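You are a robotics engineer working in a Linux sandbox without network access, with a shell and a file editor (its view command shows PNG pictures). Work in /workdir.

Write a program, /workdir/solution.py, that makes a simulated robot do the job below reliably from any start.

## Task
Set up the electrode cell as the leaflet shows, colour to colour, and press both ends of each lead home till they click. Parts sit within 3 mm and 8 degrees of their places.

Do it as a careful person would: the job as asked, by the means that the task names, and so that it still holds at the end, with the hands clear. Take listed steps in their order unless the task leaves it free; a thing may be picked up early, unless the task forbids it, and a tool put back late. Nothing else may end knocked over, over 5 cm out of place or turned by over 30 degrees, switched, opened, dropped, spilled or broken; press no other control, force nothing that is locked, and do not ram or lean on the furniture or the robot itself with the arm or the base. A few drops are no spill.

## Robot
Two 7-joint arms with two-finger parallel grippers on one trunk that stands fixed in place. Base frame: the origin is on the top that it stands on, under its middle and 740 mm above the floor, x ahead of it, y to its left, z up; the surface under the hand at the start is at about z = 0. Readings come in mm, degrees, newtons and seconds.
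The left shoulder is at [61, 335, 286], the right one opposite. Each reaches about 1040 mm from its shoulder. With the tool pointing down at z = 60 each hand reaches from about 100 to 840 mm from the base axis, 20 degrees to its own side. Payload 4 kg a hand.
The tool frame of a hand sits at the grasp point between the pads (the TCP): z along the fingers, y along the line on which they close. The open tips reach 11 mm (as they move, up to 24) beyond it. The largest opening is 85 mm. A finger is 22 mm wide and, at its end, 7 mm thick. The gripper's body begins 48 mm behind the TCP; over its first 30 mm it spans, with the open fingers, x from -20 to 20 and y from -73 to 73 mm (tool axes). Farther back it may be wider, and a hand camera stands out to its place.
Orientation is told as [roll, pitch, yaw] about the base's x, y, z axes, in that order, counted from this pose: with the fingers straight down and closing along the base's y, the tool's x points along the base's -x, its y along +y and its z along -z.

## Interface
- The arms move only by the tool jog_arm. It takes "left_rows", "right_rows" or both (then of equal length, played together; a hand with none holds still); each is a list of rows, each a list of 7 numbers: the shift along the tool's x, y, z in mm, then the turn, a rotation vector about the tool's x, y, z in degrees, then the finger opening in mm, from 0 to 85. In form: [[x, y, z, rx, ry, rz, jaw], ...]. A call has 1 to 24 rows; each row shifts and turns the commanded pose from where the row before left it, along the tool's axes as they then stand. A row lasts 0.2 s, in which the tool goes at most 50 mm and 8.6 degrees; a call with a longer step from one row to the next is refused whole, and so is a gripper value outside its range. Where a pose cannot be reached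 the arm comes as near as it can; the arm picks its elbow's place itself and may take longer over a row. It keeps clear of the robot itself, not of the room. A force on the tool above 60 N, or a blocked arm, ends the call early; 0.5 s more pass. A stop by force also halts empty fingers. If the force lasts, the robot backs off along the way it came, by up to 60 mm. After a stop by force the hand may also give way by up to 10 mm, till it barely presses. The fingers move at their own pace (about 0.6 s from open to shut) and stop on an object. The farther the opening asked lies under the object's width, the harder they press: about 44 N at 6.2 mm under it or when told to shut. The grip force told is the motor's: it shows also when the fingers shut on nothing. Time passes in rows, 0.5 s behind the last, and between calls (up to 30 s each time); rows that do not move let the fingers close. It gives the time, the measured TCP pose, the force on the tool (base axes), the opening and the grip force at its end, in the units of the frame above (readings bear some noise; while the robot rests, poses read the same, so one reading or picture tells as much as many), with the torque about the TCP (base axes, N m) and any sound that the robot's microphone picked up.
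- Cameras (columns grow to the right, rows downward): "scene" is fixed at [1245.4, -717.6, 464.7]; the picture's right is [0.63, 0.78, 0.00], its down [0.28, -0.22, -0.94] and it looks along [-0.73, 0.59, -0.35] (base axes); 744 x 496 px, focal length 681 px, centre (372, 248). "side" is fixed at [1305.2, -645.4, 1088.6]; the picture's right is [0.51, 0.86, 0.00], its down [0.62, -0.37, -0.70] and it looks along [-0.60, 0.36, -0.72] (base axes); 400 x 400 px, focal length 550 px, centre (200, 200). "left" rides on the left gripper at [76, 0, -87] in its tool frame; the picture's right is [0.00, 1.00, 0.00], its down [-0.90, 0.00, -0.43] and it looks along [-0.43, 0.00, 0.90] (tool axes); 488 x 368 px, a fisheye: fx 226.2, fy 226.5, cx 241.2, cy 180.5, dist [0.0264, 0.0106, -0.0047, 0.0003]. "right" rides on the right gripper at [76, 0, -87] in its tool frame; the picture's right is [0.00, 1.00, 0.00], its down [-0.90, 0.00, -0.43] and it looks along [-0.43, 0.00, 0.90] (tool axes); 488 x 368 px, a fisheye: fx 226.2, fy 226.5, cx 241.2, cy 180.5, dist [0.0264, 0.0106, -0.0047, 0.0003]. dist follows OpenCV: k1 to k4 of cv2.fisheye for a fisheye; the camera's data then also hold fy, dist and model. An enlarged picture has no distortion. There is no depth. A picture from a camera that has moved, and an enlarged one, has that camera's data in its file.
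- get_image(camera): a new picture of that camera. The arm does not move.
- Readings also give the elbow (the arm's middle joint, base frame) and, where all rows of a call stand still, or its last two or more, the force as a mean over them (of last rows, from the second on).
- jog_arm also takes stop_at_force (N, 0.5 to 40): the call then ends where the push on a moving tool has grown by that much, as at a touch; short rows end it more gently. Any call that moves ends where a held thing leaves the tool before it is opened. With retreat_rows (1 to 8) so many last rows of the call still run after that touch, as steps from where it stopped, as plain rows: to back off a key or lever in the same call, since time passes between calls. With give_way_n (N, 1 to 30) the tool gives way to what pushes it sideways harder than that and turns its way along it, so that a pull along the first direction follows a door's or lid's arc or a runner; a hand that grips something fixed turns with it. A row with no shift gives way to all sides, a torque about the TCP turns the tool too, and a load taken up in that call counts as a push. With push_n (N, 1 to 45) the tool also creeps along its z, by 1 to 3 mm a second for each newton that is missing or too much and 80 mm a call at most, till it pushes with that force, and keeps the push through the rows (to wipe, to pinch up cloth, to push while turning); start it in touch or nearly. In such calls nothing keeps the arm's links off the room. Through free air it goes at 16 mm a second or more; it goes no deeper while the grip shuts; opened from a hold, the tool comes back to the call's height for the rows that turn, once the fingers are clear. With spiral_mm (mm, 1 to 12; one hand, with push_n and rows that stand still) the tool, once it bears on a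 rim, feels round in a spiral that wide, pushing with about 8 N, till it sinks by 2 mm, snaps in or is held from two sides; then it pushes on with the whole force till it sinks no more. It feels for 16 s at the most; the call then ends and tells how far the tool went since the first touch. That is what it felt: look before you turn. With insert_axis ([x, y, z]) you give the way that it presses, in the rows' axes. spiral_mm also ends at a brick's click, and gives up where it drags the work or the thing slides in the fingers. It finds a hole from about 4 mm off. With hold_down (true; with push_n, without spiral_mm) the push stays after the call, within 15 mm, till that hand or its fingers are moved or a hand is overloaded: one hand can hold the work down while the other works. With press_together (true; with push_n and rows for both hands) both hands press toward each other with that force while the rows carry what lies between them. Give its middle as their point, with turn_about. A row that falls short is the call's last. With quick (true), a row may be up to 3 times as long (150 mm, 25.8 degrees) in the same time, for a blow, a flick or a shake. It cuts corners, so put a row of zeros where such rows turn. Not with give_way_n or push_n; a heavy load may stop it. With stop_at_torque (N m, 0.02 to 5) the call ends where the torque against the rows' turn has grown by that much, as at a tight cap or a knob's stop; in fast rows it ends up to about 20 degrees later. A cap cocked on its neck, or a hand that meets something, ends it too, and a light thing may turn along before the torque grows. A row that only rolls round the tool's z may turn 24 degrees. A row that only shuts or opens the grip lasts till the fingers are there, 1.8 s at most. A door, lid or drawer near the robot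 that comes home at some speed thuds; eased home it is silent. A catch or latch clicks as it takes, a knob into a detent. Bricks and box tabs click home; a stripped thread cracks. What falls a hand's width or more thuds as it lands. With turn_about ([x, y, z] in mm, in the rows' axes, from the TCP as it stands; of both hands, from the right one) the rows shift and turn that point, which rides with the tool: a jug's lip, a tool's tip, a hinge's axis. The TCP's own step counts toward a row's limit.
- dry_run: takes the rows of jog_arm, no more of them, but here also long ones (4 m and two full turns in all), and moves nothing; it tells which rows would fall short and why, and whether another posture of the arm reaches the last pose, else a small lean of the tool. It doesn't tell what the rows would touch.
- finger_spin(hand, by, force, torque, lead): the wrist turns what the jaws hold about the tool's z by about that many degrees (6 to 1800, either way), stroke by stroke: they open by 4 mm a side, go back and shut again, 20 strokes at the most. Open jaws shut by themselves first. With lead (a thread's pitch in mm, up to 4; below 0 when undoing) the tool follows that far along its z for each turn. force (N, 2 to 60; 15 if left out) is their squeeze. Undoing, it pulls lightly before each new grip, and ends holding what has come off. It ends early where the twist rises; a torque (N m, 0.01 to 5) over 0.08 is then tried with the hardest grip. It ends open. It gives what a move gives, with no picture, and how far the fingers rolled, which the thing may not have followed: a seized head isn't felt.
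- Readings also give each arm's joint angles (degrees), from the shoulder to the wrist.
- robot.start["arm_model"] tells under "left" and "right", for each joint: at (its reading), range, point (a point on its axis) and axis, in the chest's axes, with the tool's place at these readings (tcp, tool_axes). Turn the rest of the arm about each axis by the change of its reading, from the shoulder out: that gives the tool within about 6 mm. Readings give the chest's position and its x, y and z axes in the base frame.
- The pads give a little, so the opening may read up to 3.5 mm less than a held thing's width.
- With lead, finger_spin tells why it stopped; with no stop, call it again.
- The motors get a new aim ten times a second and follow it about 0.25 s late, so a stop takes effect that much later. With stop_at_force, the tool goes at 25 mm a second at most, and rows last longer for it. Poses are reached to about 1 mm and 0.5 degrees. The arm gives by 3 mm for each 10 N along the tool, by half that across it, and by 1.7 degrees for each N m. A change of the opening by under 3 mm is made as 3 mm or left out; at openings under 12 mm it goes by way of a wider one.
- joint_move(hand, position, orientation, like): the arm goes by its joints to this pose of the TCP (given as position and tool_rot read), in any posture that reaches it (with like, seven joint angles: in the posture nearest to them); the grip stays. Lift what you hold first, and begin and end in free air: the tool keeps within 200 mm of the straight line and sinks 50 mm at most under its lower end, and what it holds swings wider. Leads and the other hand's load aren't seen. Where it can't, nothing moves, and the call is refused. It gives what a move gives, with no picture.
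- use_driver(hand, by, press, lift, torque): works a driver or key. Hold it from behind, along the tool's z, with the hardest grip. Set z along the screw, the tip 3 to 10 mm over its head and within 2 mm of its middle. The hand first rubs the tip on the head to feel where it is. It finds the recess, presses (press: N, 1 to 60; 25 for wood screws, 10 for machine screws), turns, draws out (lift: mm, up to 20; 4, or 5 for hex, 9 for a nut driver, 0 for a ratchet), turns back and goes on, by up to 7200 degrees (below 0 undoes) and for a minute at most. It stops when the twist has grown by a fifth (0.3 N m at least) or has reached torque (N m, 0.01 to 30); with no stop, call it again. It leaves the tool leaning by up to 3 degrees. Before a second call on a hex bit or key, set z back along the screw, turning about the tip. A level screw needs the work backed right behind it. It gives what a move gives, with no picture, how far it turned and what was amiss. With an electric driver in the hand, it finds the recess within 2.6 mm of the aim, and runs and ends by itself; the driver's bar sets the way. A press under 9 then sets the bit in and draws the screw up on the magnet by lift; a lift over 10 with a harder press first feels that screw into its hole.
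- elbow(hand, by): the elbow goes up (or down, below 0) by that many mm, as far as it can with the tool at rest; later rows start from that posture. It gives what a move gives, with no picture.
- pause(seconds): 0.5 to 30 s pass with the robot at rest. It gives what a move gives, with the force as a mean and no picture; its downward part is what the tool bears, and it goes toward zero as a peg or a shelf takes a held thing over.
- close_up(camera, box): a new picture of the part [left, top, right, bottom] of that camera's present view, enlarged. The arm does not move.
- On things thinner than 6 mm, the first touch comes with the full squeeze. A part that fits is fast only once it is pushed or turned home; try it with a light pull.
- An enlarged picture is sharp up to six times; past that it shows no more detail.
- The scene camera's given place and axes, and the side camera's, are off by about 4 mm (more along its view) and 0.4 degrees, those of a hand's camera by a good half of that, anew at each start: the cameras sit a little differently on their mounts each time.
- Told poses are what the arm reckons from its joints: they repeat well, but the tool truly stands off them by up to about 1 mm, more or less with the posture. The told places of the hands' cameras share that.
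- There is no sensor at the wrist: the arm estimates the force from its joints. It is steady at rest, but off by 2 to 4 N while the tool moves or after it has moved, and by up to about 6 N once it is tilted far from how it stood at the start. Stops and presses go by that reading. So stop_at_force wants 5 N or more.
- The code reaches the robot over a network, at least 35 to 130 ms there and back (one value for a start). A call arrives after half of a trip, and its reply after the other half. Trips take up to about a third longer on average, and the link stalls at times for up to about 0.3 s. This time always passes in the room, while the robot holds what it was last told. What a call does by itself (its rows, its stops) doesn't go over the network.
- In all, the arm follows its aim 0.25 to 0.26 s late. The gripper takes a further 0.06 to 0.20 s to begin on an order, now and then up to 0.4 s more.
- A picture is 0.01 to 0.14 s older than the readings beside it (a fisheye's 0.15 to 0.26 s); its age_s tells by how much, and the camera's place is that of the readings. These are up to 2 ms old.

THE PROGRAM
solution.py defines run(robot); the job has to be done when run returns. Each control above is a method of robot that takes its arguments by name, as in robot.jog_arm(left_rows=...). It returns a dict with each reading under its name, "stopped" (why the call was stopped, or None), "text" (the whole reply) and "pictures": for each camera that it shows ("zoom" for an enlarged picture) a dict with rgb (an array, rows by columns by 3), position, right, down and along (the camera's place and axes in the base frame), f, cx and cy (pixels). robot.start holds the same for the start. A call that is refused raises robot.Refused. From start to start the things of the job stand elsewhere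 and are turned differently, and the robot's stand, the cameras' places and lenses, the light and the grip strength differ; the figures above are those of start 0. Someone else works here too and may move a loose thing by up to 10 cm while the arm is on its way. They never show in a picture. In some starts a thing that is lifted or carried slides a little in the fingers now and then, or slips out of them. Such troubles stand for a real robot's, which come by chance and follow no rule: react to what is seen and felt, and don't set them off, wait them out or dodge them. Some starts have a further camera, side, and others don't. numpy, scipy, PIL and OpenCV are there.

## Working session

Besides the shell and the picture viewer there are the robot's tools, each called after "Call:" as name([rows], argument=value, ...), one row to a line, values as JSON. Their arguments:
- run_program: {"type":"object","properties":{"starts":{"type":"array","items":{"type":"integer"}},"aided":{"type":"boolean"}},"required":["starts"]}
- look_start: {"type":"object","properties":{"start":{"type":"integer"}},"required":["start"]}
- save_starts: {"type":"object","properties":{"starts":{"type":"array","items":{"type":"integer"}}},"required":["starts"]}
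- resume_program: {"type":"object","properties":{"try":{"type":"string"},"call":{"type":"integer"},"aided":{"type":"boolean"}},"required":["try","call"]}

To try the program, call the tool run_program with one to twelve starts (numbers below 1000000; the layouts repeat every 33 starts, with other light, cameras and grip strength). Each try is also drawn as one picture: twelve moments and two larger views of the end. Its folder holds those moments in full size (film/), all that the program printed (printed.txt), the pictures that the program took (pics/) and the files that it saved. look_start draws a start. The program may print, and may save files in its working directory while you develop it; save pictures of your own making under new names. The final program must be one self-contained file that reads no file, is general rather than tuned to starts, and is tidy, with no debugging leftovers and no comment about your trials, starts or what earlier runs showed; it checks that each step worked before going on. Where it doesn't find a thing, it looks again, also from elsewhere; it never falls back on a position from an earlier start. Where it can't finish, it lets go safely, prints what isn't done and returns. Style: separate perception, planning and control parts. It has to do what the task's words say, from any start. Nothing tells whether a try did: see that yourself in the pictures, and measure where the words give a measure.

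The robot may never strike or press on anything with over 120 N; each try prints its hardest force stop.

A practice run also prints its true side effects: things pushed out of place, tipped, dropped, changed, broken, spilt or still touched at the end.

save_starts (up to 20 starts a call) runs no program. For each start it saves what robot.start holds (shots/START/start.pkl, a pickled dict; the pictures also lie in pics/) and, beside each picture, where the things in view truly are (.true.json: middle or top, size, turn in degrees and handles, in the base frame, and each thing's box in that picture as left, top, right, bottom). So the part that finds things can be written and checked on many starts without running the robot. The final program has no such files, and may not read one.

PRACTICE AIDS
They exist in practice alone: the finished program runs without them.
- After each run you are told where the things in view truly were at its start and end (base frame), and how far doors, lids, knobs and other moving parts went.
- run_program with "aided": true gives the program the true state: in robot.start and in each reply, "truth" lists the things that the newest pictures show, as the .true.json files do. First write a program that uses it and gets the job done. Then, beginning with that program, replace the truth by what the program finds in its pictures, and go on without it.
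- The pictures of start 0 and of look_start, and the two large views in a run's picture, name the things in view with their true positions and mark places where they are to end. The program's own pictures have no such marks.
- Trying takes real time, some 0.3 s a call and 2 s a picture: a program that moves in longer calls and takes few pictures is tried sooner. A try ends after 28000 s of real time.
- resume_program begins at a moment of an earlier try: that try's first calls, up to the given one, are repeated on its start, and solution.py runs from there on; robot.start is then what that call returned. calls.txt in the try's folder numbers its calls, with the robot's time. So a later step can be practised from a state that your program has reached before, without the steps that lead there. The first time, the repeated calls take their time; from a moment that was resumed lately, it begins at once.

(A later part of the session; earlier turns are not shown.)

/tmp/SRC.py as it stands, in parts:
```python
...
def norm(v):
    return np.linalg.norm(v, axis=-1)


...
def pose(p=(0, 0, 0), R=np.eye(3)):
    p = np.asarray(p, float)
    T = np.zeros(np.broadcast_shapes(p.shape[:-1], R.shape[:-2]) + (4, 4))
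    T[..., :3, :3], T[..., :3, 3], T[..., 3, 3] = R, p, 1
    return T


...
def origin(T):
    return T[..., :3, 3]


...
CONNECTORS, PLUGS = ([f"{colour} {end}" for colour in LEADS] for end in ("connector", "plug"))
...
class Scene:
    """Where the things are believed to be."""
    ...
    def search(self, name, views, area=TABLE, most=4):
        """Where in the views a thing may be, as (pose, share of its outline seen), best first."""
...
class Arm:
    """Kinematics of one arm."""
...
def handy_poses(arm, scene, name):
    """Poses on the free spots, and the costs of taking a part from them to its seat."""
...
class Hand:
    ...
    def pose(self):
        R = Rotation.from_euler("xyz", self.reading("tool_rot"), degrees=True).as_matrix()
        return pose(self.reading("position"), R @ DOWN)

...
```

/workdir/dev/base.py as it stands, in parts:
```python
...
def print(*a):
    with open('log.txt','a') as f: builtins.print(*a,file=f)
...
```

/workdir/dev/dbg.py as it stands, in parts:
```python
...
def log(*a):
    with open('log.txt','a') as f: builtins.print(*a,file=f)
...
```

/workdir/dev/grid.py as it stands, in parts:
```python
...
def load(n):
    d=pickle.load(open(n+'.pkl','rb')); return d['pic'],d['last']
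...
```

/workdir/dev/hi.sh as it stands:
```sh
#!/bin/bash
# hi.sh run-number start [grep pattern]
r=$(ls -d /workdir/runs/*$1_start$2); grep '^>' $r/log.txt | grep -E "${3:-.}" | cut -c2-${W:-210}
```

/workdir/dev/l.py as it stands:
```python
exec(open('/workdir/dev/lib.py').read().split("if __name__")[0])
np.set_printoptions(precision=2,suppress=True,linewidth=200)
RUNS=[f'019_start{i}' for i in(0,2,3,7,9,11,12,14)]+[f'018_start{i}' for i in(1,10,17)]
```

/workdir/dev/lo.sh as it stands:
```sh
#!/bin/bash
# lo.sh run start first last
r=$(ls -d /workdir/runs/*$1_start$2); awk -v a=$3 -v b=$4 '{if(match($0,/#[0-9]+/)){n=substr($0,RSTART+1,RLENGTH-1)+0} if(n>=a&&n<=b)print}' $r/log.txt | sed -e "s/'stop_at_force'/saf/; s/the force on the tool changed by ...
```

```bash
cd /workdir; cat > dev/t23.py <<'E'
exec(open('/workdir/dev/l.py').read())
def load_plan(run,n):
    r,s=run.split('_'); D=f'/workdir/runs/{r}_start{s}/v/'
    st=pickle.load(open(D+'start.pk','rb')); 
    import __main__
    d,name=pickle.load(open(D+f'plan{n}.pk','rb'))
    sc=Scene(d['open_side']); sc.__dict__.update(d)
    hand='right' if sc.open_side<0 else 'left'
    return Arm(st['arm_model'][hand],pose(st['chest position'],np.array(st['chest axes']).T)),sc,name
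if __name__=='__main__':
  for a in sys.argv[1:]:
    run,n=a.split(':'); arm,sc,name=load_plan(run,n)
    poses,cost=handy_poses(arm,sc,name)
    print(a,name,sc.seated&set(CONNECTORS))
    P=poses.reshape(12,-1,4,4) if False else poses
    yaw=np.degrees(np.arctan2(P[:,1,2],P[:,0,2])).round()
    ys=sorted(set(yaw)); print('z-heading     ',' '.join(f'{y:5.0f}' for y in ys))
    for pl in np.unique(origin(P)[:,:2].round(),axis=0):
        m=(norm(origin(P)[:,:2]-pl)<2)
        print(f'{pl}'.ljust(14),' '.join(f'{cost[m&(yaw==y)][0]:5.1f}' for y in ys))
E
python dev/t23.py 032_10:338 032_5:284 | head -60
```

```text
032_10:338 blue connector {'red connector'}
z-heading       -159  -129   -99   -69   -39    -9    21    51    81   111   141   171
[ 441. -332.]    inf  10.5   9.3   9.2   9.5   9.9   9.8   9.4   inf   inf   inf   inf
[ 441. -297.]    inf   inf   9.9   9.7   9.9  10.4  10.7   inf   inf   inf   inf   inf
[ 501. -332.]    inf  12.9  12.3  12.4  13.2   inf   inf  13.2   inf  14.1  14.8   inf
[ 501. -297.]    inf  12.1  11.3  11.3  12.0   inf   inf   inf   inf   inf   inf   inf
[ 501. -257.]    inf  11.8  10.6  10.6  11.1   inf   inf   inf   inf   inf   inf   inf
[ 561. -332.]    inf   9.3   9.0   9.3   inf   inf   inf  10.9   inf   9.3   9.6   inf
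[ 561. -297.]    inf   9.7   9.3   9.5   inf   inf   inf   inf   inf   inf   9.8   inf
[ 561. -257.]    inf  10.5  10.0  10.1  12.9   inf   inf   inf   inf   inf  12.3   inf
[ 621. -331.]    9.0   8.5   8.3   9.5   inf   inf   inf   inf   8.6   inf   8.6   9.4
[ 621. -296.]    9.2   8.6   8.4   9.2   inf   inf   inf   inf   inf   inf   8.7   9.4
[ 621. -256.]    9.5   8.9   8.7   9.2   inf   inf   inf   inf   inf   inf   inf   9.4
[ 681. -331.]    8.4   8.3   8.3   inf   inf   inf   inf   inf   9.5   8.2   8.3   8.5
[ 681. -296.]    8.5   8.3   8.3   inf   inf   inf   inf   inf   inf   inf   9.1   8.6
[ 681. -256.]    8.7   8.5   8.4   inf   inf   inf   inf   inf   inf   inf   inf   inf
[ 741. -331.]    8.2   8.2   8.6   inf   inf   inf   inf   inf   inf   8.2   8.3   8.3
[ 741. -296.]    8.3   8.3   8.5   inf   inf   inf   inf   inf   inf   inf   8.3   8.3
[ 741. -256.]    8.4   8.4   8.5   inf   inf   inf   inf   inf   inf   inf   inf   inf
[ 801. -331.]    8.5   8.5   inf   inf   inf   inf   inf   inf   inf   8.8   8.5   8.5
[ 801. -296.]    8.5   8.5   inf   inf   inf   inf   inf   inf   inf   inf   8.5   8.5
[ 801. -256.]    8.5   8.5  10.1   inf   inf   inf   inf   inf   inf   inf   inf   inf
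032_5:284 blue connector set()
z-heading       -151  -121   -91   -61   -31    -1    29    59    89   119   149   179
[ 341. -332.]    inf   inf   8.6   8.2   8.2   8.3   8.2   8.2   9.1   inf   inf   inf
[ 341. -297.]    inf   inf   8.9   8.4   8.3   8.4   8.4  10.9  11.8   inf   inf   inf
[ 341. -257.]    inf   inf   9.7   8.9   8.8   8.9  11.2  12.1  11.5  13.1   inf   inf
[ 401. -332.]    inf   9.4   8.3   8.2   8.3   8.5   8.3   8.2   8.7   9.4   inf   inf
[ 401. -297.]    inf  12.3   8.4   8.2   8.3   8.5   8.4  10.8  10.8   9.2   inf   inf
[ 401. -257.]    inf   inf   8.6   8.3   8.4   8.7  11.7  13.0  11.3  11.8   inf   inf
[ 461. -332.]    inf   8.7   8.1   8.2   8.7   9.3   8.8   8.6  10.6   8.6   inf   inf
[ 461. -297.]    inf   8.9   8.2   8.2   8.7   9.3   9.0  11.1  10.9   8.7  12.2   inf
[ 461. -257.]    inf   9.3   8.4   8.3   8.7   9.6  11.8  12.1   inf  11.0  12.0   inf
[ 521. -332.]   11.4   8.3   8.1   8.4  10.7  10.9  10.7   8.6   8.2   8.3  11.4  12.0
[ 521. -297.]   11.6   8.5   8.1   8.4  10.0  10.9  10.8  10.9  10.7  10.8   9.3  12.0
[ 521. -257.]   11.8   8.7   8.3   8.4   9.9  11.4   inf   inf   inf   inf  13.5  12.0
[ 581. -332.]    8.8   8.2   8.0   9.1  11.4  12.3  11.4   9.3   8.1   8.3   8.7  11.1
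[ 581. -297.]    9.0   8.3   8.1   8.8  11.3  12.4  11.7  11.0  10.6  10.6   8.6  11.1
[ 581. -257.]    9.4   8.4   8.2   8.8  11.4  13.1   inf   inf   inf   inf   inf  11.8
[ 641. -332.]    8.3   8.1   8.1  11.2   inf   inf   inf  11.3   8.2   8.1   8.3   8.8
[ 641. -297.]    8.5   8.2   8.2  11.2   inf   inf   inf  11.8  10.8  10.7   8.3   8.9
[ 641. -257.]    8.7   8.5   8.4  11.3   inf   inf   inf  14.0   inf   inf   inf  10.0
[ 701. -332.]    8.3   8.1   8.6   inf   inf   inf   inf   inf   8.7   8.1   8.3   8.4
[ 701. -297.]    8.7   8.6   8.9   inf   inf   inf   inf   inf  11.3  11.2   8.7   8.8
[ 701. -257.]    9.5   9.4   9.5   inf   inf   inf   inf   inf  12.8   inf  11.9  10.6
```

```bash
cd /workdir; python - <<'E'
import re,glob,numpy as np
for d in sorted(glob.glob('/workdir/runs/032_start*')):
    L=[l for l in open(d+'/log.txt') if l.startswith('>')]
    for i,l in enumerate(L):
        if re.search(r'#\d+ fetch \w+ connector\s*$',l):
            lg=[x for x in L[max(0,i-5):i] if 'let_go' in x][-1]
            nx=[x for x in L[i:i+12] if 'inspect_end' in x]
            pf=[x for x in L[max(0,i-16):i] if 'plan_fetch' in x][-1]
            pi=[x for x in L[i:i+14] if 'plan_install' in x]
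            m=re.search(r'\[([-\d. ]+)\]z\[([-\d., ]+)\]y([-\d.]+)',lg); t=re.search(r'true#\d+ (\[.*?\]) y(\S+) t(\d+)',nx[0]) if nx else None
            print(d[-2:],l.split()[1],l.split()[3],m.group(1),'z',m.group(2),'y',m.group(3),'->',t and t.groups(),re.search(r'Plan\(\S+',pf).group(0),'->',pi and re.search(r'Plan\(\S+',pi[0]).group(0))
E
```

```text
t0 #323 green  640.1 -335.     6.5 z 0.52, 0.85, 0.0 y 148.5 -> ('[638, -332, 6]', '149', '90') Plan(7.0 -> Plan(9.5
t0 #500 blue  700.2 -334.5    7.  z -0.41, 0.91, 0.0 y -155.7 -> ('[696, -335, 7]', '-154', '90') Plan(6.9 -> Plan(9.2
10 #328 blue  622.1 -296.     7.3 z 0.3, -0.95, -0.0 y 17.6 -> ('[625, -296, 8]', '52', '90') Plan(8.8 -> Plan(inf)
10 #545 green  801.2 -330.7    7.3 z -0.71, 0.7, -0.0 y -134.4 -> ('[797, -335, 8]', '-137', '90') Plan(7.0 -> Plan(8.0
12 #274 red  520.1 -298.8    7.  z 0.82, -0.57, 0.0 y 55.5 -> ('[522, -295, 8]', '61', '90') Plan(4.5 -> Plan(5.5
12 #361 green  580.1 -298.7    6.8 z 1.0, 0.09, -0.0 y 95.0 -> ('[581, -295, 8]', '99', '90') Plan(7.7 -> Plan(9.2
12 #547 blue  700.6 -334.1    8.6 z -0.44, -0.9, -0.0 y -26.0 -> ('[704, -336, 8]', '-18', '90') Plan(6.9 -> Plan(10.4
13 #347 green  568.  -297.4    7.2 z 1.0, 0.09, 0.0 y 95.2 -> ('[567, -294, 7]', '95', '90') Plan(4.0 -> Plan(5.6
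13 #502 blue  628.9 -332.9   10.1 z -0.61, 0.79, -0.0 y -142.6 -> ('[626, -335, 8]', '-145', '90') Plan(8.2 -> Plan(inf)
13 #536 blue  629.1 -332.4    7.8 z -0.54, 0.84, -0.0 y -147.0 -> ('[626, -334, 8]', '-147', '90') Plan(8.2 -> Plan(inf)
13 #563 blue  688.8 -297.6   11.1 z -0.84, 0.55, -0.0 y -123.1 -> ('[686, -299, 8]', '-117', '90') Plan(7.5 -> Plan(9.9
14 #285 green  579.6 -334.1    7.2 z 0.64, -0.77, 0.0 y 39.8 -> ('[579, -332, 8]', '41', '90') Plan(4.0 -> Plan(5.8
14 #405 red  639.3 -258.6    7.8 z 0.06, 1.0, -0.0 y 176.5 -> ('[636, -257, 7]', '-180', '90') Plan(5.2 -> Plan(8.1
14 #496 blue  640.  -258.5    6.6 z 0.23, -0.97, -0.01 y 13.3 -> ('[638, -260, 10]', '35', '90') Plan(7.6 -> Plan(17.7
14 #523 blue  639.4 -258.     6.5 z 0.08, -1.0, -0.0 y 4.4 -> ('[635, -259, 10]', '-175', '90') Plan(5.7 -> Plan(10.1
14 #551 blue  639.9 -258.1    6.8 z 0.06, -1.0, -0.0 y 3.0 -> ('[639, -259, 10]', '-176', '90') Plan(5.4 -> Plan(10.1
14 #656 blue  579.8 -297.6    6.9 z 0.35, -0.94, 0.0 y -159.5 -> ('[577, -299, 7]', '-157', '90') Plan(10.1 -> Plan(11.6
19 #321 red  638.8 -257.8    8.2 z -0.52, 0.86, -0.0 y -148.9 -> ('[639, -259, 7]', '-144', '90') Plan(5.4 -> Plan(5.8
19 #402 blue  700.6 -332.7    7.1 z -0.41, 0.91, 0.0 y -155.9 -> ('[696, -334, 8]', '-148', '88') Plan(6.9 -> Plan(8.8
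19 #528 blue  639.3 -297.5   10.3 z 0.32, 0.95, 0.0 y -18.7 -> ('[638, -295, 6]', '2', '87') Plan(6.8 -> Plan(11.9
t2 #342 red  688.2 -297.2   10.2 z -0.76, 0.64, 0.0 y -130.2 -> ('[671, -300, 8]', '-110', '90') Plan(5.1 -> Plan(9.3
t2 #370 red  688.  -296.7    9.2 z -0.97, 0.25, -0.0 y -104.2 -> ('[688, -304, 8]', '-107', '90') Plan(4.7 -> Plan(8.1
t2 #451 blue  746.8 -296.4   11.  z -0.64, -0.77, 0.0 y -39.6 -> ('[750, -298, 8]', '-39', '90') Plan(7.9 -> Plan(11.4
t3 #294 blue  541.8 -256.6    8.6 z 0.47, -0.88, 0.0 y 28.0 -> ('[539, -259, 10]', '34', '90') Plan(6.7 -> Plan(inf)
t3 #412 blue  540.6 -298.1    8.6 z -0.94, 0.33, -0.0 y 69.8 -> ('[539, -298, 10]', '-109', '90') Plan(3.7 -> Plan(8.3
t3 #490 red  600.2 -256.6    8.6 z 0.45, -0.89, -0.0 y 26.6 -> ('[587, -260, 10]', '-177', '90') Plan(4.4 -> []
t3 #518 red  600.2 -257.2    8.5 z 0.04, -1.0, -0.0 y -177.4 -> ('[597, -257, 10]', '169', '87') Plan(2.5 -> Plan(5.1
t3 #545 red  600.  -256.8    7.2 z -0.08, -1.0, -0.0 y 175.5 -> ('[598, -257, 10]', '160', '87') Plan(3.8 -> Plan(5.1
33 #376 blue  702.1 -332.7    8.5 z -0.23, 0.97, 0.0 y -166.5 -> ('[698, -333, 7]', '-166', '90') Plan(6.7 -> Plan(8.7
t5 #275 blue  520.7 -257.5    6.8 z 0.44, -0.9, -0.0 y 26.1 -> ('[526, -257, 8]', '60', '90') Plan(8.1 -> Plan(26.8
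t5 #386 red  640.8 -297.8    7.3 z -0.84, -0.54, 0.0 y -57.3 -> ('[640, -302, 8]', '-56', '90') Plan(5.1 -> Plan(4.9
t8 #272 blue 537.8 333.3   9.5 z -0.87, 0.5, 0.0 y -120.0 -> ('[536, 330, 7]', '-120', '90') Plan(4.7 -> Plan(7.4
t8 #351 green 478.8 298.8   8.7 z -0.5, 0.87, -0.0 y -150.2 -> ('[484, 303, 10]', '-128', '90') Plan(4.8 -> Plan(6.4
t8 #404 green 477.5 333.5   8.5 z -0.86, 0.51, 0.0 y -120.2 -> ('[484, 345, 8]', '65', '90') Plan(4.0 -> Plan(7.8
t8 #490 red 297.  334.3   9.8 z 0.79, -0.62, -0.0 y 51.8 -> ('[299, 336, 8]', '54', '90') Plan(7.1 -> Plan(11.5
t8 #664 red 358.2 333.8   8.1 z 0.67, -0.75, -0.0 y 41.7 -> ('[383, 354, 10]', '86', '89') Plan(6.8 -> Plan(7.8
```

```bash
cd /workdir; W=170 dev/lo.sh 032 16 84 130 | grep -v share | head -60; W=170 dev/hi.sh 032 13 'magnet' | head -30
```

```text
  #84 t122.9 r6 [431.0, -158.9, 129.2] [0, 17, -120] F [-1.3, 2.2, -2.2] o 66.4  
> #86 check glass = True [ 455.2 -116.6   35. ]z[-0.0, -0.0, 1.0]y0.2 d[-0.1  0.1 -0.2] true#86 [455, -117, 65] y105 t0 
>#86 attempt glass  
  #87 t126.5 r9 [447.9, -26.9, 102.6] [-13, 9, -94] F [-0.5, 0.0, 1.2] o 66.4  
  #90 t130.9 r9 [415.3, -11.4, 108.0] [11, -5, -57] F [0.5, 0.2, -0.6] o 66.4  
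> #92 inspect magnet = True [428.    8.   -0.7]z[0.0, 0.0, 1.0]y-0.2 d[ 1.3 -0.7 -0.6] true#92 [428, 7, 6] y158 t0 
> #92 plan_install magnet = Plan(1.4 tilt 0 G[ 0.   0.  31.4] to [ 455.2 -116.6   50.5]z[-0.0, -0.0, 1.0]y0.2) 
  #93 t133.1 r1 [415.3, -11.3, 108.1] [11, -5, -57] F [0.5, 0.3, -0.6] o 29.6  
  #94 t136.1 r12 [428.1, 7.1, 90.0] [0, 0, -135] F [-1.6, 0.3, 0.4] o 29.6  
>  #96 refine magnet = True [428.2   8.   -0.7]z[0.0, 0.0, 1.0]y-0.2 d[ 0.1  0.  -0. ] true#96 [428, 7, 6] y158 t0 
  #97 t138.8 r5 [428.5, 6.6, 66.2] [0, 0, -135] F [-0.1, 2.0, 0.1] o 29.6 {saf: 6.0} 
  #98 t140.1 r4 [427.8, 7.5, 50.2] [0, 0, -135] F [0.0, 1.8, -0.1] o 29.6 {saf: 6.0} 
  #99 t142.3 r8 [428.8, 8.5, 31.8] [0, 0, -135] F [-1.6, 1.7, 1.1] o 29.6 {saf: 6.0} 
  #100 t143.6 r1 [428.5, 9.0, 31.5] [0, 0, -135] F [-1.9, 2.1, 0.7] o 18.8  
  #101 t145.4 r6 [428.4, 8.9, 57.2] [0, 0, -135] F [-0.9, 1.7, -0.7] o 18.8 {saf: 12} 
> #101 take magnet  
  #102 t147.6 r8 [455.6, -117.8, 143.3] [0, 0, -135] F [-0.9, 1.8, 0.3] o 18.8  
>  #104 in_hand magnet = [-2.4  0.  32. ]z[-0.0, 0.0, -1.0]y45.0 
  #105 t149.7 r2 [456.5, -116.0, 136.3] [0, 0, -135] F [-1.2, 1.3, 0.0] o 18.8 {saf: 6.0} 
  #106 t151.3 r2 [457.0, -115.6, 131.2] [0, 0, -135] F [-1.7, 0.0, 0.9] o 18.8 {saf: 6.0} 
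  #107 t154.3 r24 [456.9, -115.1, 105.2] [0, 0, -135] F [0.5, 0.1, -0.1] o 12.8 {saf: 6.0} ['STOP 14 (right hand): the held thing left the tool; the commanded pose is now
  #108 t156.5 r8 [455.5, -116.2, 144.1] [0, 0, -135] F [-1.5, 0.9, -1.6] o 16.0  
> #108 insert magnet TROUBLE the magnet doesn't go in true#108 [445, -107, 48] y174 t39
>#108 attempt magnet TROUBLE the magnet has slipped out true#108 [445, -107, 48] y174 t39
  #109 t158.0 r5 [414.6, -140.7, 130.5] [0, 17, -150] F [0.5, 1.8, -0.5] o 16.0  
> #111 check magnet = False 
  #112 t160.8 r4 [392.5, -153.9, 289.4] [0, 3, -150] F [-0.9, 0.7, -2.1] o 16.0  
  #115 t164.6 r10 [492.0, -336.8, 106.3] [-16, -9, 152] F [-1.1, 0.7, 0.0] o 16.0  
  #118 t168.0 r8 [540.9, -310.9, 105.6] [0, -28, -180] F [-0.9, 0.8, -0.8] o 16.0  
> #120 inspect magnet = False 
> #120 inspect magnet TROUBLE there is no place to look from true#120 [445, -107, 48] y174 t39
  #121 t172.3 r9 [459.5, -175.8, 427.7] [0, 3, -150] F [-0.8, 1.1, 0.0] o 16.0  
  #124 t176.4 r8 [180.5, -211.2, 428.7] [0, 3, -90] F [0.1, 0.0, -0.9] o 16.0  
  #127 t181.5 r13 [674.1, -315.3, 351.5] [26, 19, -89] F [1.4, 1.5, -0.5] o 16.0  
  #130 t185.1 r6 [627.6, -135.7, 351.1] [26, 19, -58] F [-0.5, 1.3, -0.2] o 16.0  
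 sketch magnet [ 328.5 -252.4   -0. ]z[0.0, 0.0, 1.0]y-0.0 true#18 [331, -258, 6] y-48 t0
 #92 inspect magnet = False [ 328.5 -252.4   -0. ]z[0.0, 0.0, 1.0]y-0.0  true#92 [331, -258, 6] y-48 t0 
 #101 inspect magnet = False 
 #101 inspect magnet TROUBLE there is no place to look from true#101 [331, -258, 6] y-48 t0
 #119 inspect magnet = False 
 #125 inspect magnet = False 
 #128 inspect magnet = False 
 #146 inspect magnet = True [ 331.4 -256.6    0.1]z[0.0, -0.0, 1.0]y-0.3  true#146 [331, -258, 6] y-48 t0 
 #146 plan_install magnet = Plan(2.9 tilt 0 G[ 0.   0.  31.4] to [ 504.5 -117.8   50.6]z[-0.0, 0.0, 1.0]y-30.2) 
  #150 refine magnet = True [ 331.3 -257.1    0.1]z[0.0, -0.0, 1.0]y-0.2 d[-0.1 -0.5 -0. ] true#150 [331, -258, 6] y-48 t0 
 #156 take magnet TROUBLE the magnet has slipped out true#156 [333, -253, 6] y-49 t0
#156 attempt magnet TROUBLE the magnet has slipped out true#156 [333, -253, 6] y-49 t0
 #159 check magnet = False 
 #168 inspect magnet = True [ 333.6 -252.3   -1.1]z[0.0, 0.0, 1.0]y0.1  true#168 [333, -253, 6] y-49 t0 
 #168 plan_install magnet = Plan(2.9 tilt 0 G[ 0.   0.  31.4] to [ 504.8 -118.5   50.6]z[-0.0, 0.0, 1.0]y9.8) 
  #172 refine magnet = True [ 333.3 -252.4   -1.2]z[0.0, 0.0, 1.0]y0.1 d[-0.2 -0.1 -0. ] true#172 [333, -253, 6] y-49 t0 
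 #177 take magnet  
  #180 in_hand magnet = [-1.3  0.4 30.6]z[0.0, 0.0, -1.0]y45.0 
  #189 let_go magnet  [ 504.8 -118.4   51.6]z[0.0, 0.0, 1.0]y9.6  true#189 [503, -117, 45] y-42 t0 
 #189 insert magnet = False 
 #192 check magnet = True [ 504.1 -117.3   39.1]z[-0.0, 0.0, 1.0]y-0.2 d[ -0.7   1.  -12.4] true#192 [503, -117, 45] y-42 t0 
#192 attempt magnet  
```

```bash
cd /workdir; RAW=1 python dev/ov.py 3 0.9 032_16:0111,0086 032_13:0092,0098,0119,0125
```

```text
(no output)
```

View /tmp/v.png

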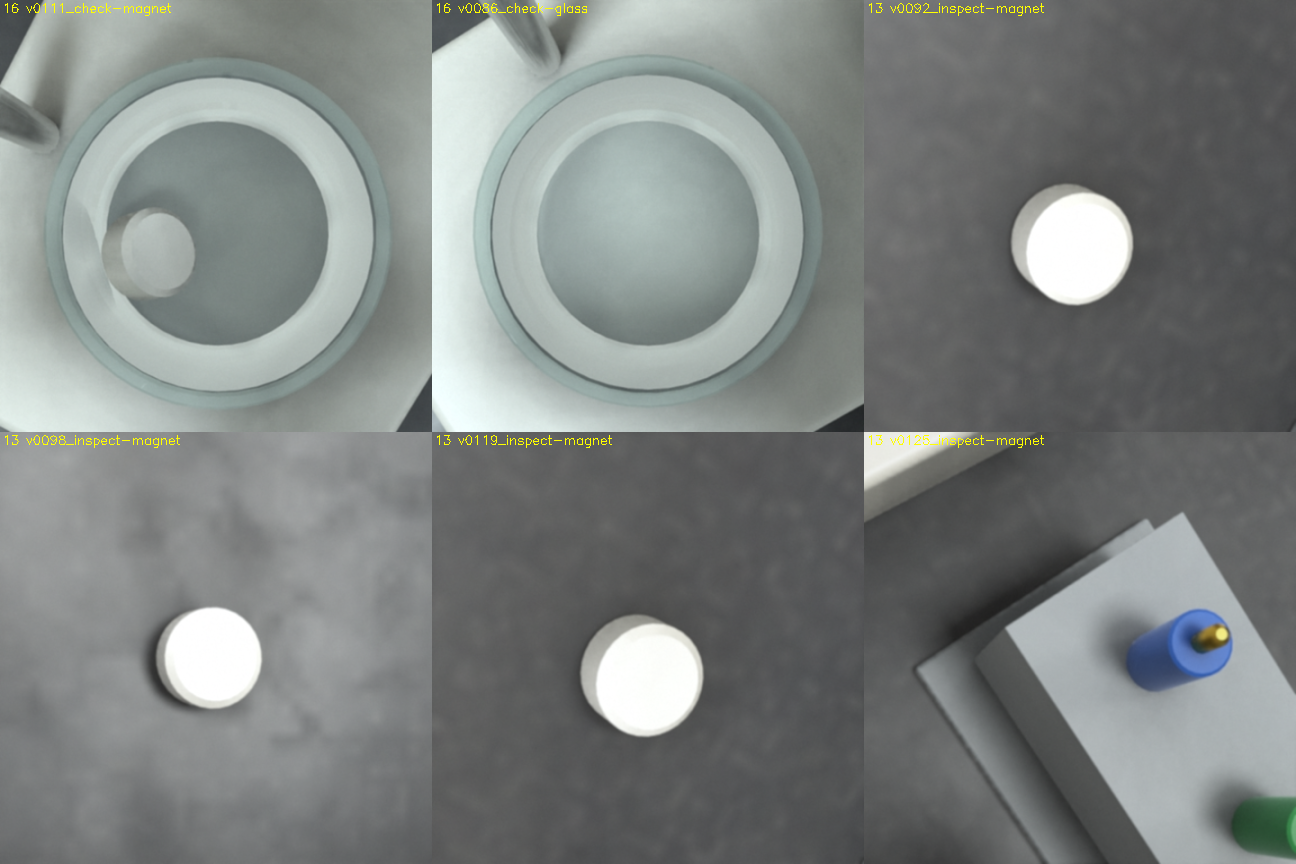

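```bash
cd /workdir; W=150 dev/lo.sh 032 13 86 147 | grep '^>' | head -40; sed -n '/^class View/,/^def spots/p' src/b_view.py
```

```text
> #86 check glass = True [ 504.5 -117.8   35.1]z[-0.0, 0.0, 1.0]y-0.2 d[-0.8 -0.4  0. ] true#86 [504, -118, 65] y152 t0 
>#86 attempt glass  
>      share 0.79
>      share 0.47
> #92 inspect magnet = False [ 328.5 -252.4   -0. ]z[0.0, 0.0, 1.0]y-0.0  true#92 [331, -258, 6] y-48 t0 
>      share 0.76
>      share 0.48
> #101 inspect magnet = False 
> #101 inspect magnet TROUBLE there is no place to look from true#101 [331, -258, 6] y-48 t0
> #113 survey  = [4] 
>      share 0.79
>      share 0.49
> #119 inspect magnet = False 
>      share 0.09
>      share 0.09
> #125 inspect magnet = False 
>      share 0.18
> #128 inspect magnet = False 
> #140 survey  = [4] 
>      share 0.59
>      share 0.58
> #146 inspect magnet = True [ 331.4 -256.6    0.1]z[0.0, -0.0, 1.0]y-0.3  true#146 [331, -258, 6] y-48 t0 
> #146 plan_install magnet = Plan(2.9 tilt 0 G[ 0.   0.  31.4] to [ 504.5 -117.8   50.6]z[-0.0, 0.0, 1.0]y-30.2) 
class View:
    """A picture with its camera, split into layers: brightness, and how much of each colour."""

    def __init__(self, picture, correction, cast):
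        self.camera = correction @ camera_pose(picture)
        self.eye = origin(self.camera)
        self.focal, self.centre, self.dist = optics(picture)
        self.size = np.array(picture["rgb"].shape[1::-1])
        self.screen = []                                  # solids that are known to hide things from it
        r, g, b = cv2.split(cv2.GaussianBlur(picture["rgb"].astype(np.float32) / np.float32(cast), (0, 0), 0.7))
        bright = np.maximum(np.maximum(r, g), b) + 10
        u, v = (r - (g + b) / 2) / bright, (g - b) * 0.866 / bright
        layers = [(r + g + b) / 3]
        for hue in HUES.values():
            c, s, _ = np.float32(heading(hue))
            layers.append(np.clip((u * c + v * s - 1.3 * abs(v * c - u * s) - 0.08) / 0.3, 0, 1))
        self.layers = np.array(layers)

    def move(self, by):
        self.camera, self.eye = shifted(self.camera, by), self.eye + by

    def project(self, points):
        return project((points - self.eye) @ self.camera[:3, :3], self.focal, self.centre, self.dist) - 0.5

    def shows(self, points, margin=2):
        pixels = self.project(points)
        inside = ((pixels > margin) & (pixels < self.size - 1 - margin)).all(-1)
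        return inside & ~Obstacles(self.screen, -np.inf).hides(points, self.eye) if self.screen else inside

    def sample(self, layer, points):
        pixels = self.project(points)
        places = np.broadcast_arrays(layer, pixels[..., 1], pixels[..., 0])
        return ndimage.map_coordinates(self.layers, places, order=1, mode="nearest")


# ---- Models: lists of convex parts, each given by its corners and its looks ----

def disc(centre, radius, normal=Z):
    R = frame(normal, [0.3, 0.5, 0.1])
    return centre + radius * heading(np.arange(0, 360, 10 if radius > 10 else 20)) @ R.T


def rod(a, b, radius, end_radius=None):
    a, b = np.array(a, float), np.array(b, float)
    return np.r_[disc(a, radius, b - a), disc(b, end_radius or radius, b - a)]


def block(xs, ys, zs):
    return np.stack(grid(xs, ys, zs), -1)


def outline(model, eye, count):
    """About so many points on a model's outlines: places, outward directions and looks."""
    R = frame(model[0][0].mean(0) - eye, [0.3, 0.5, 0.1])
    loops = []
    for corners, _ in model:
        v = (corners - eye) @ R
        flat = v[:, :2] / v[:, 2:]
        order = cv2.convexHull(np.float32(flat * 1000), returnPoints=False).ravel()
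        order = np.r_[order, order[0]]
        loops.append((corners[order], flat[order], np.r_[0, np.cumsum(norm(np.diff(flat[order], axis=0)))]))
    step = sum(length[-1] for _, _, length in loops) / count
    places, tangents, parts = [], [], []
    for i, (corners, _, length) in enumerate(loops):
        s = np.arange(step / 2, length[-1], step)
        k = np.searchsorted(length, s) - 1
        side = corners[k + 1] - corners[k]
        places.append(corners[k] + side * ((s - length[k]) / (length[k + 1] - length[k]))[:, None])
        tangents.append(side)
        parts.append(np.full(len(s), i))
    places, tangents, parts = map(np.concatenate, (places, tangents, parts))
    looks = np.array([LOOKS[name] for _, name in model])[parts]
    v = (places - eye) @ R
    keep = np.ones(len(places), bool)
    for i, (_, flat, _) in enumerate(loops):              # parts that look alike merge
        alike = np.flatnonzero((looks == LOOKS[model[i][1]]).all(1) & (parts != i))
        side, off = unit(np.diff(flat, axis=0)), (v[alike, :2] / v[alike, 2:])[:, None] - flat[:-1]
        keep[alike] &= (side[:, 0] * off[..., 1] - side[:, 1] * off[..., 0] < -0.002).any(1)
    return places[keep], unit(np.cross(tangents, places - eye))[keep], looks[keep]


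def find_edges(view, places, outward, looks, reach):
    """How far outward of each place its edge lies in the picture, and how clear it is (0 to 1)."""
    pixel = norm(places - view.eye) / view.focal[0]
    step = np.maximum(reach / 6, 0.9 * pixel)
    s = np.arange(-8, 9) * step[:, None]
    values = view.sample(looks[:, :1], places[:, None] + s[..., None] * outward[:, None])
    inner, outer = values[:, :-2], values[:, 2:]
    drop = (inner - outer) * looks[:, 1:]
    contrast = np.tanh(drop / np.where(looks[:, :1] == 0, (inner + outer) / 2 + 15, 1))[:, 1:-1]
    before, at, after = drop[:, :-2], drop[:, 1:-1], drop[:, 2:]
    contrast = np.where((at >= before) & (at > after), np.maximum(contrast, 0), 0)
    best = (np.arange(len(places)), (contrast * np.exp(-(np.arange(-6, 7) / 6) ** 2)).argmax(1))
    fine = (after - before)[best] / np.maximum(2 * (2 * at - before - after)[best], 1e-6)
    return s[:, 2:-2][best] + np.clip(fine, -0.5, 0.5) * step, contrast[best], pixel


def fit(model, views, guess, spread, reaches, axes=np.eye(3), count=160):
    """Move a model from a guess onto its edges in the views. Gives the pose and the share of the
    outline that the views bear out.

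    The spread tells how far off the guess may be, along and about the axes. The edges are sought
    within each of the reaches in turn.
    """
    spread = np.array(spread) * np.r_[1, 1, 1, np.radians([1, 1, 1])]
    T, moved, share = guess, np.zeros(6), 0.0
    for reach in reaches:
        rows = []
        for view in views:
            places, outward, looks = outline(model, carry(invert(T), view.eye), count)
            places, outward = carry(T, places), outward @ T[:3, :3].T
            seen = view.shows(places)
            places, outward = places[seen], outward[seen]
            rows.append(np.column_stack([outward @ axes, np.cross(places - origin(T), outward) @ axes,
                                         *find_edges(view, places, outward, looks[seen], reach)]))
        rows = np.concatenate(rows)
        J, (off, clear, pixel) = rows[:, :6] * spread, rows[:, 6:].T
        width, change = np.maximum(reach / 3, pixel), np.zeros(6)
        for _ in range(4):
            weight = clear / (1 + ((off - J @ change) / width) ** 2) ** 2 / (3 * width) ** 2
            change = np.linalg.solve(J.T * weight @ J + np.eye(6), J.T * weight @ off - moved)
        moved += change
        shift, twist = (change * spread).reshape(2, 3) @ axes.T
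        T = pose(origin(T) + shift, turn(unit(twist), np.degrees(norm(twist))) @ T[:3, :3])
        share = (clear * np.exp(-((off - J @ change) / (1.5 * width)) ** 2)).sum() / max(len(rows), 0.6 * count)
    return T, share


def best_fit(model, views, guesses, spread, reach, axes=np.eye(3)):
    """The best fit from several guesses, whose outlines may be up to the reach off."""
    pixel = min(norm(origin(guesses[0]) - view.eye) / view.focal[0] for view in views)
    reaches = np.geomspace(reach, max(2 * pixel, 1.2), 8)
    if len(guesses) > 3:
        shares = [fit(model, views, T, spread, reaches[:3], axes, 80)[1] for T in guesses]
        guesses = [guesses[i] for i in np.argsort(shares)[::-1][:max(3, len(guesses) // 6)]]
    return max((fit(model, views, T, spread, reaches, axes) for T in guesses), key=lambda found: found[1])


def calibrate(series, height):
    """From where a hand's camera is told to be to where it is, in the tool frame.

    Each series holds tool poses that differ only in their roll, and where one mark of known height
    was seen from each. Through a camera that is put right, the mark stays in its place.
    """
    count = 6 + 3 * len(series)
    rows = [np.c_[np.diag([0.4] * 3 + [230.0] * 3), np.zeros((6, count - 5))]]
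    for i, sightings in enumerate(series):
        mark = np.eye(count)[6 + 3 * i:9 + 3 * i]
        rows.append(1.4 * np.r_[mark[2], height])
        for tool, seen in sightings:
            R, ray = tool[:3, :3], seen - origin(tool @ CAMERA)
            change = np.c_[R, np.cross(R.T, ray).T, np.zeros((3, count - 6))]
            rows.append((7 * np.eye(3) - 6 * np.outer(unit(ray), unit(ray))) @ np.c_[change - mark, -seen])
    rows = np.vstack(rows)
    shift, twist = np.linalg.lstsq(rows[:, :-1], rows[:, -1], rcond=None)[0][:6].reshape(2, 3)
    return pose(origin(CAMERA) + shift, turn(unit(twist), np.degrees(norm(twist)))) @ pose(-origin(CAMERA))


def spots(view, look, height, radius, inner, area):
```

```bash
cd /workdir; W=190 dev/lo.sh 032 0 338 380 | grep -v -E 'share|ends' | head -48; W=190 dev/lo.sh 032 12 395 436 | grep -v -E 'share|ends' | head -40
```

```text
  #338 t541.6 r4 [642.1, -335.6, 47.2] [0, 14, 59] F [0.9, -1.5, -1.1] o 22.0 {saf: 6.0} 
  #339 t544.0 r9 [638.8, -339.0, 28.1] [0, 14, 59] F [1.2, -0.5, -3.1] o 22.0 {saf: 6.0} 
  #340 t545.4 r1 [638.7, -339.0, 28.0] [0, 14, 59] F [1.0, -0.8, -3.8] o 14.3  
  #341 t547.5 r7 [638.2, -339.2, 62.7] [0, 14, 59] F [0.6, -0.1, -3.0] o 14.3 {saf: 12} 
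> #341 take green connector  
  #342 t552.1 r20 [755.0, -303.8, 586.7] [-1, -74, 33] F [1.4, -0.3, 2.0] o 14.3  
  #343 t554.0 r6 [519.2, -335.2, 579.5] [0, -74, 46] F [2.0, 0.6, 0.7] o 14.3  
  #345 t560.9 r13 [519.5, -335.3, 388.9] [0, -74, 47] F [-0.5, 2.3, 0.6] o 14.3  
> #345 lay_out green connector  
  #346 t563.4 r9 [439.8, -155.5, 168.3] [0, -74, 77] F [0.1, 1.0, 3.4] o 14.3  
>  #349 sight green connector = [-11.   -0.   18.6]z[-0.98, 0.0, -0.21]y93.5 
>   sight moved [-1.1 -0.  -0.8] 3deg err [-0.4  0.7] true tilt 2 believed 4
  #350 t566.4 r2 [439.6, -154.5, 164.0] [0, -77, 77] F [0.6, -1.8, 7.0] o 14.3  
  #351 t567.2 r1 [439.1, -154.6, 161.6] [-1, -77, 78] F [0.1, -1.3, 12.1] o 14.3 {saf: 6.0} 
  #352 t568.4 r2 [437.9, -153.3, 163.5] [-3, -78, 80] F [0.3, 2.8, 8.9] o 14.3 {saf: 6.0} ["STOP 2 (right hand): the force on the tool changed by as much as was asked; the commanded pose now
  #353 t569.5 r2 [439.7, -154.7, 166.9] [-1, -74, 78] F [0.8, 3.1, 3.7] o 14.3  
> #353 insert green connector TROUBLE something is in the hand's way true#353 [441, -132, 172] y152 t2
  #354 t571.5 r7 [439.3, -153.6, 166.1] [1, -77, 76] F [-2.3, -0.7, 6.8] o 14.3  
>  #357 sight green connector = [-10.2  -1.3  16.4]z[-0.98, 0.0, -0.2]y93.5 
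>   sight moved [ 0.8 -1.3 -2.2] 0deg err [-1.  -0.1] true tilt 1 believed 1
  #358 t574.5 r1 [438.6, -151.6, 164.4] [0, -78, 77] F [-1.5, -1.9, 10.8] o 14.3  
  #359 t575.9 r2 [438.2, -151.2, 162.1] [0, -78, 77] F [0.4, 2.0, 1.9] o 14.3 {saf: 6.0} ["STOP 2 (right hand): the force on the tool changed by as much as was asked; the commanded pose now 
  #360 t577.0 r2 [439.7, -154.1, 166.9] [0, -77, 77] F [0.4, -0.9, -0.3] o 14.3  
> #360 insert green connector TROUBLE something is in the hand's way true#360 [441, -132, 173] y152 t1
  #361 t579.0 r7 [438.5, -150.8, 168.2] [0, -78, 77] F [-0.4, 0.6, 2.0] o 14.3  
>  #364 sight green connector = [-10.3  -2.3  16.1]z[-0.98, -0.0, -0.21]y93.6 
>   sight moved [-0.1 -1.  -0.4] 0deg err [0.6 0. ] true tilt 2 believed 1
  #365 t581.8 r1 [437.7, -150.4, 166.4] [-1, -78, 78] F [-0.5, 0.2, 6.9] o 14.3  
  #366 t583.0 r1 [437.3, -150.0, 167.0] [-1, -78, 78] F [0.2, -0.1, 6.0] o 14.3 {saf: 6.0} ["STOP 1 (right hand): the force on the tool changed by as much as was asked; the commanded pose no
  #367 t583.8 r1 [438.8, -151.4, 165.5] [1, -77, 76] F [0.3, 0.7, 1.3] o 14.3  
> #367 insert green connector TROUBLE something is in the hand's way true#367 [440, -129, 172] y151 t1
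  #368 t584.7 l1 [299.7, 269.3, 500.5] [0, 0, 60] F [-0.5, -3.9, 2.1] o 85.2  
> #368 park   
>#368 attempt green connector TROUBLE something is in the hand's way true#368 [440, -129, 172] y151 t1
  #369 t590.2 r23 [639.0, -340.6, 61.4] [0, 15, 59] F [4.0, 0.6, -3.4] o 14.3  
  #370 t591.2 r2 [639.0, -340.6, 55.3] [0, 15, 59] F [1.5, -1.0, -0.5] o 14.3 {saf: 6.0} 
  #371 t592.2 r1 [638.1, -339.3, 52.7] [0, 14, 59] F [2.5, -1.3, 0.4] o 14.3 {saf: 6.0} 
  #372 t595.6 r14 [638.9, -339.6, 27.9] [0, 14, 59] F [0.8, -2.6, 2.1] o 14.3 {saf: 6.0} 
  #373 t596.5 r1 [638.6, -339.4, 27.9] [0, 14, 59] F [3.3, -3.3, 1.5] o 14.3  
  #374 t597.5 r1 [638.6, -339.2, 26.7] [0, 14, 59] F [1.4, -1.0, -1.2] o 26.4  
  #375 t598.8 r3 [641.6, -334.7, 47.0] [0, 14, 59] F [1.7, 0.7, -2.6] o 26.4  
  #376 t599.6 r1 [645.0, -327.8, 75.0] [0, 14, 59] F [2.5, -1.4, -2.2] o 26.4  
  #377 t600.9 r1 [645.3, -327.6, 75.5] [0, 14, 59] F [1.7, -0.8, -1.7] o 45.6  
> #377 let_go green connector  [ 643.6 -335.5    9.8]z[0.52, 0.85, -0.04]y149.5  true#377 [627, -323, 8] y-61 t90 
>#377 put_down green connector  
  #378 t604.5 r11 [469.3, -145.1, 248.4] [15, -9, 61] F [2.1, -0.3, -1.9] o 45.6  
  #395 t587.6 l10 [370.3, -74.1, 309.2] [-13, -42, -14] F [-0.1, 0.4, -1.6] o 85.1  
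  #398 t592.0 l13 [385.2, -134.1, 325.1] [-15, -25, 58] F [-0.7, -0.1, -1.2] o 85.1  
>  #400 sight green connector = [ 9.8  0.  17.5]z[1.0, 0.01, 0.04]y-89.8 
>   sight moved [-0.3  0.  -2. ] 2deg err [-0.9 -0.3] true tilt 1 believed 2
  #401 t594.3 r1 [438.0, -148.4, 161.6] [-177, 87, 77] F [-0.3, 0.8, 7.6] o 14.8  
  #402 t595.9 r2 [437.9, -148.8, 161.5] [179, 87, 73] F [-0.7, 2.6, 7.1] o 14.8 {saf: 6.0} ["STOP 2 (right hand): the force on the tool changed by as much as was asked; the commanded pose no
  #403 t596.6 r1 [437.3, -150.9, 161.9] [-133, 89, 121] F [0.3, 4.1, 7.1] o 14.8  
> #403 insert green connector TROUBLE something is in the hand's way true#403 [440, -132, 173] y163 t1
  #404 t598.6 r7 [437.8, -148.6, 162.3] [-176, 87, 78] F [2.0, 4.0, 4.6] o 14.8  
  #408 t605.4 l24 [444.6, -42.2, 303.5] [33, -8, 174] F [0.0, -0.4, -2.0] o 85.1  
  #409 t606.9 l5 [458.0, -23.0, 298.9] [35, -31, -168] F [-0.1, 0.2, -2.7] o 85.1  
  #412 t613.5 l24 [386.6, -56.7, 294.9] [-35, 23, 57] F [-0.4, -1.5, -2.3] o 85.1  
  #413 t617.8 l18 [333.3, -83.5, 290.7] [15, -52, -48] F [1.3, -2.9, -3.7] o 85.1  
  #416 t622.6 l15 [369.2, -75.3, 309.8] [-30, -11, 61] F [-0.6, -0.2, -1.1] o 85.1  
>  #418 sight green connector = [10.  -0.4 17.4]z[1.0, 0.01, 0.09]y-89.7 
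>   sight moved [ 0.2 -0.4 -0.1] 2deg err [-0.9 -0.4] true tilt 1 believed 2
  #419 t624.9 r1 [437.4, -148.1, 159.5] [176, 85, 71] F [2.1, 3.5, 8.0] o 14.8  
  #420 t626.1 r2 [437.5, -148.2, 159.8] [174, 85, 69] F [0.8, 4.0, 8.6] o 14.8 {saf: 6.0} ["STOP 2 (right hand): the force on the tool changed by as much as was asked; the commanded pose now
  #421 t626.9 r1 [437.6, -148.5, 161.4] [-177, 87, 77] F [1.9, 3.1, 6.0] o 14.8  
> #421 insert green connector TROUBLE something is in the hand's way true#421 [440, -130, 173] y163 t2
  #422 t628.9 r7 [438.0, -147.8, 161.6] [-179, 85, 75] F [4.4, 4.1, 4.6] o 14.8  
  #426 t635.7 l24 [443.7, -30.9, 300.4] [37, -11, 178] F [-1.5, -0.3, -1.4] o 85.1  
  #427 t637.1 l4 [456.7, -23.7, 299.1] [34, -31, -167] F [-0.2, -1.4, -2.8] o 85.1  
>  #429 sight green connector = [10.3 -0.3 18.6]z[1.0, 0.01, 0.07]y-89.9 
>   sight moved [0.3 0.1 1.2] 1deg err [-0.3 -0.2] true tilt 4 believed 1
  #430 t639.4 r1 [437.7, -148.9, 159.6] [-178, 85, 77] F [2.7, 3.0, 7.0] o 14.8  
  #431 t640.6 r2 [437.4, -149.4, 159.6] [-179, 85, 75] F [2.7, 6.1, 6.6] o 14.8 {saf: 6.0} ["STOP 2 (right hand): the force on the tool changed by as much as was asked; the commanded pose no
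  #432 t641.4 r1 [438.8, -148.1, 161.0] [-180, 85, 74] F [1.2, 4.3, 5.2] o 14.8  
> #432 insert green connector TROUBLE something is in the hand's way true#432 [441, -130, 173] y163 t4
  #433 t645.4 joint l0 [299.7, 270.5, 500.0] [0, 0, 180] F [-1.3, 0.3, -2.6] o 85.1  
> #433 park   
>#433 attempt green connector TROUBLE something is in the hand's way true#433 [441, -130, 174] y163 t4
  #434 t650.8 r24 [570.6, -300.6, 259.1] [0, 0, -172] F [0.3, -0.9, 3.0] o 14.8  
  #435 t652.4 r5 [571.2, -300.8, 60.5] [0, 0, -172] F [-0.7, -2.2, 5.5] o 14.8  
  #436 t653.3 r2 [570.9, -301.0, 54.1] [0, 0, -172] F [-0.4, -1.4, 4.1] o 14.8 {saf: 6.0} 
```

```bash
cd /workdir; W=170 dev/hi.sh 032 0 'let_go red conn|check red conn' | head -3; W=170 dev/hi.sh 032 12 'let_go red conn|check red conn' | head -4; ls runs/032_start12/v | grep -E 'v04[01]' | tr '\n' ' '; python dev/ov.py 3 0.9 032_0:0348,0349,0357 032_12:0417,0418,0429
```

```text
  #292 let_go red connector  [ 470.3 -133.   147.8]z[-0.0, -0.0, 1.0]y-144.6  true#292 [468, -133, 148] y-146 t1 
 #296 check red connector = True [ 471.6 -133.4  147.4]z[0.03, -0.02, 1.0]y-144.6 d[ 1.3 -0.3 -0.4] true#296 [468, -133, 148] y-146 t1 
#786 check red connector = True [ 470.4 -130.6  148. ]z[0.01, 0.02, 1.0]y-144.7 d[-1.8  4.   0.5] true#786 [466, -127, 148] y162 t3 
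   #274 let_go red connector  [ 520.1 -298.8    7. ]z[0.82, -0.57, 0.0]y55.5  true#274 [522, -295, 8] y61 t90 
  #329 let_go red connector  [ 469.3 -132.2  147.6]z[0.01, -0.02, 1.0]y-143.6  true#329 [466, -134, 148] y-145 t2 
 #334 check red connector = True [ 468.7 -132.8  146.7]z[-0.0, 0.01, 1.0]y-143.6 d[-0.6 -0.5 -0.9] true#334 [466, -134, 148] y-145 t2 
v0400_sight-green-connector.pkl v0406_sight-green-connector.pkl v0407_farsight-green-connector.pkl v0411_sight-green-connector.pkl v0415_sight-green-connector.pkl v0418_sight-green-connector.pkl 
```

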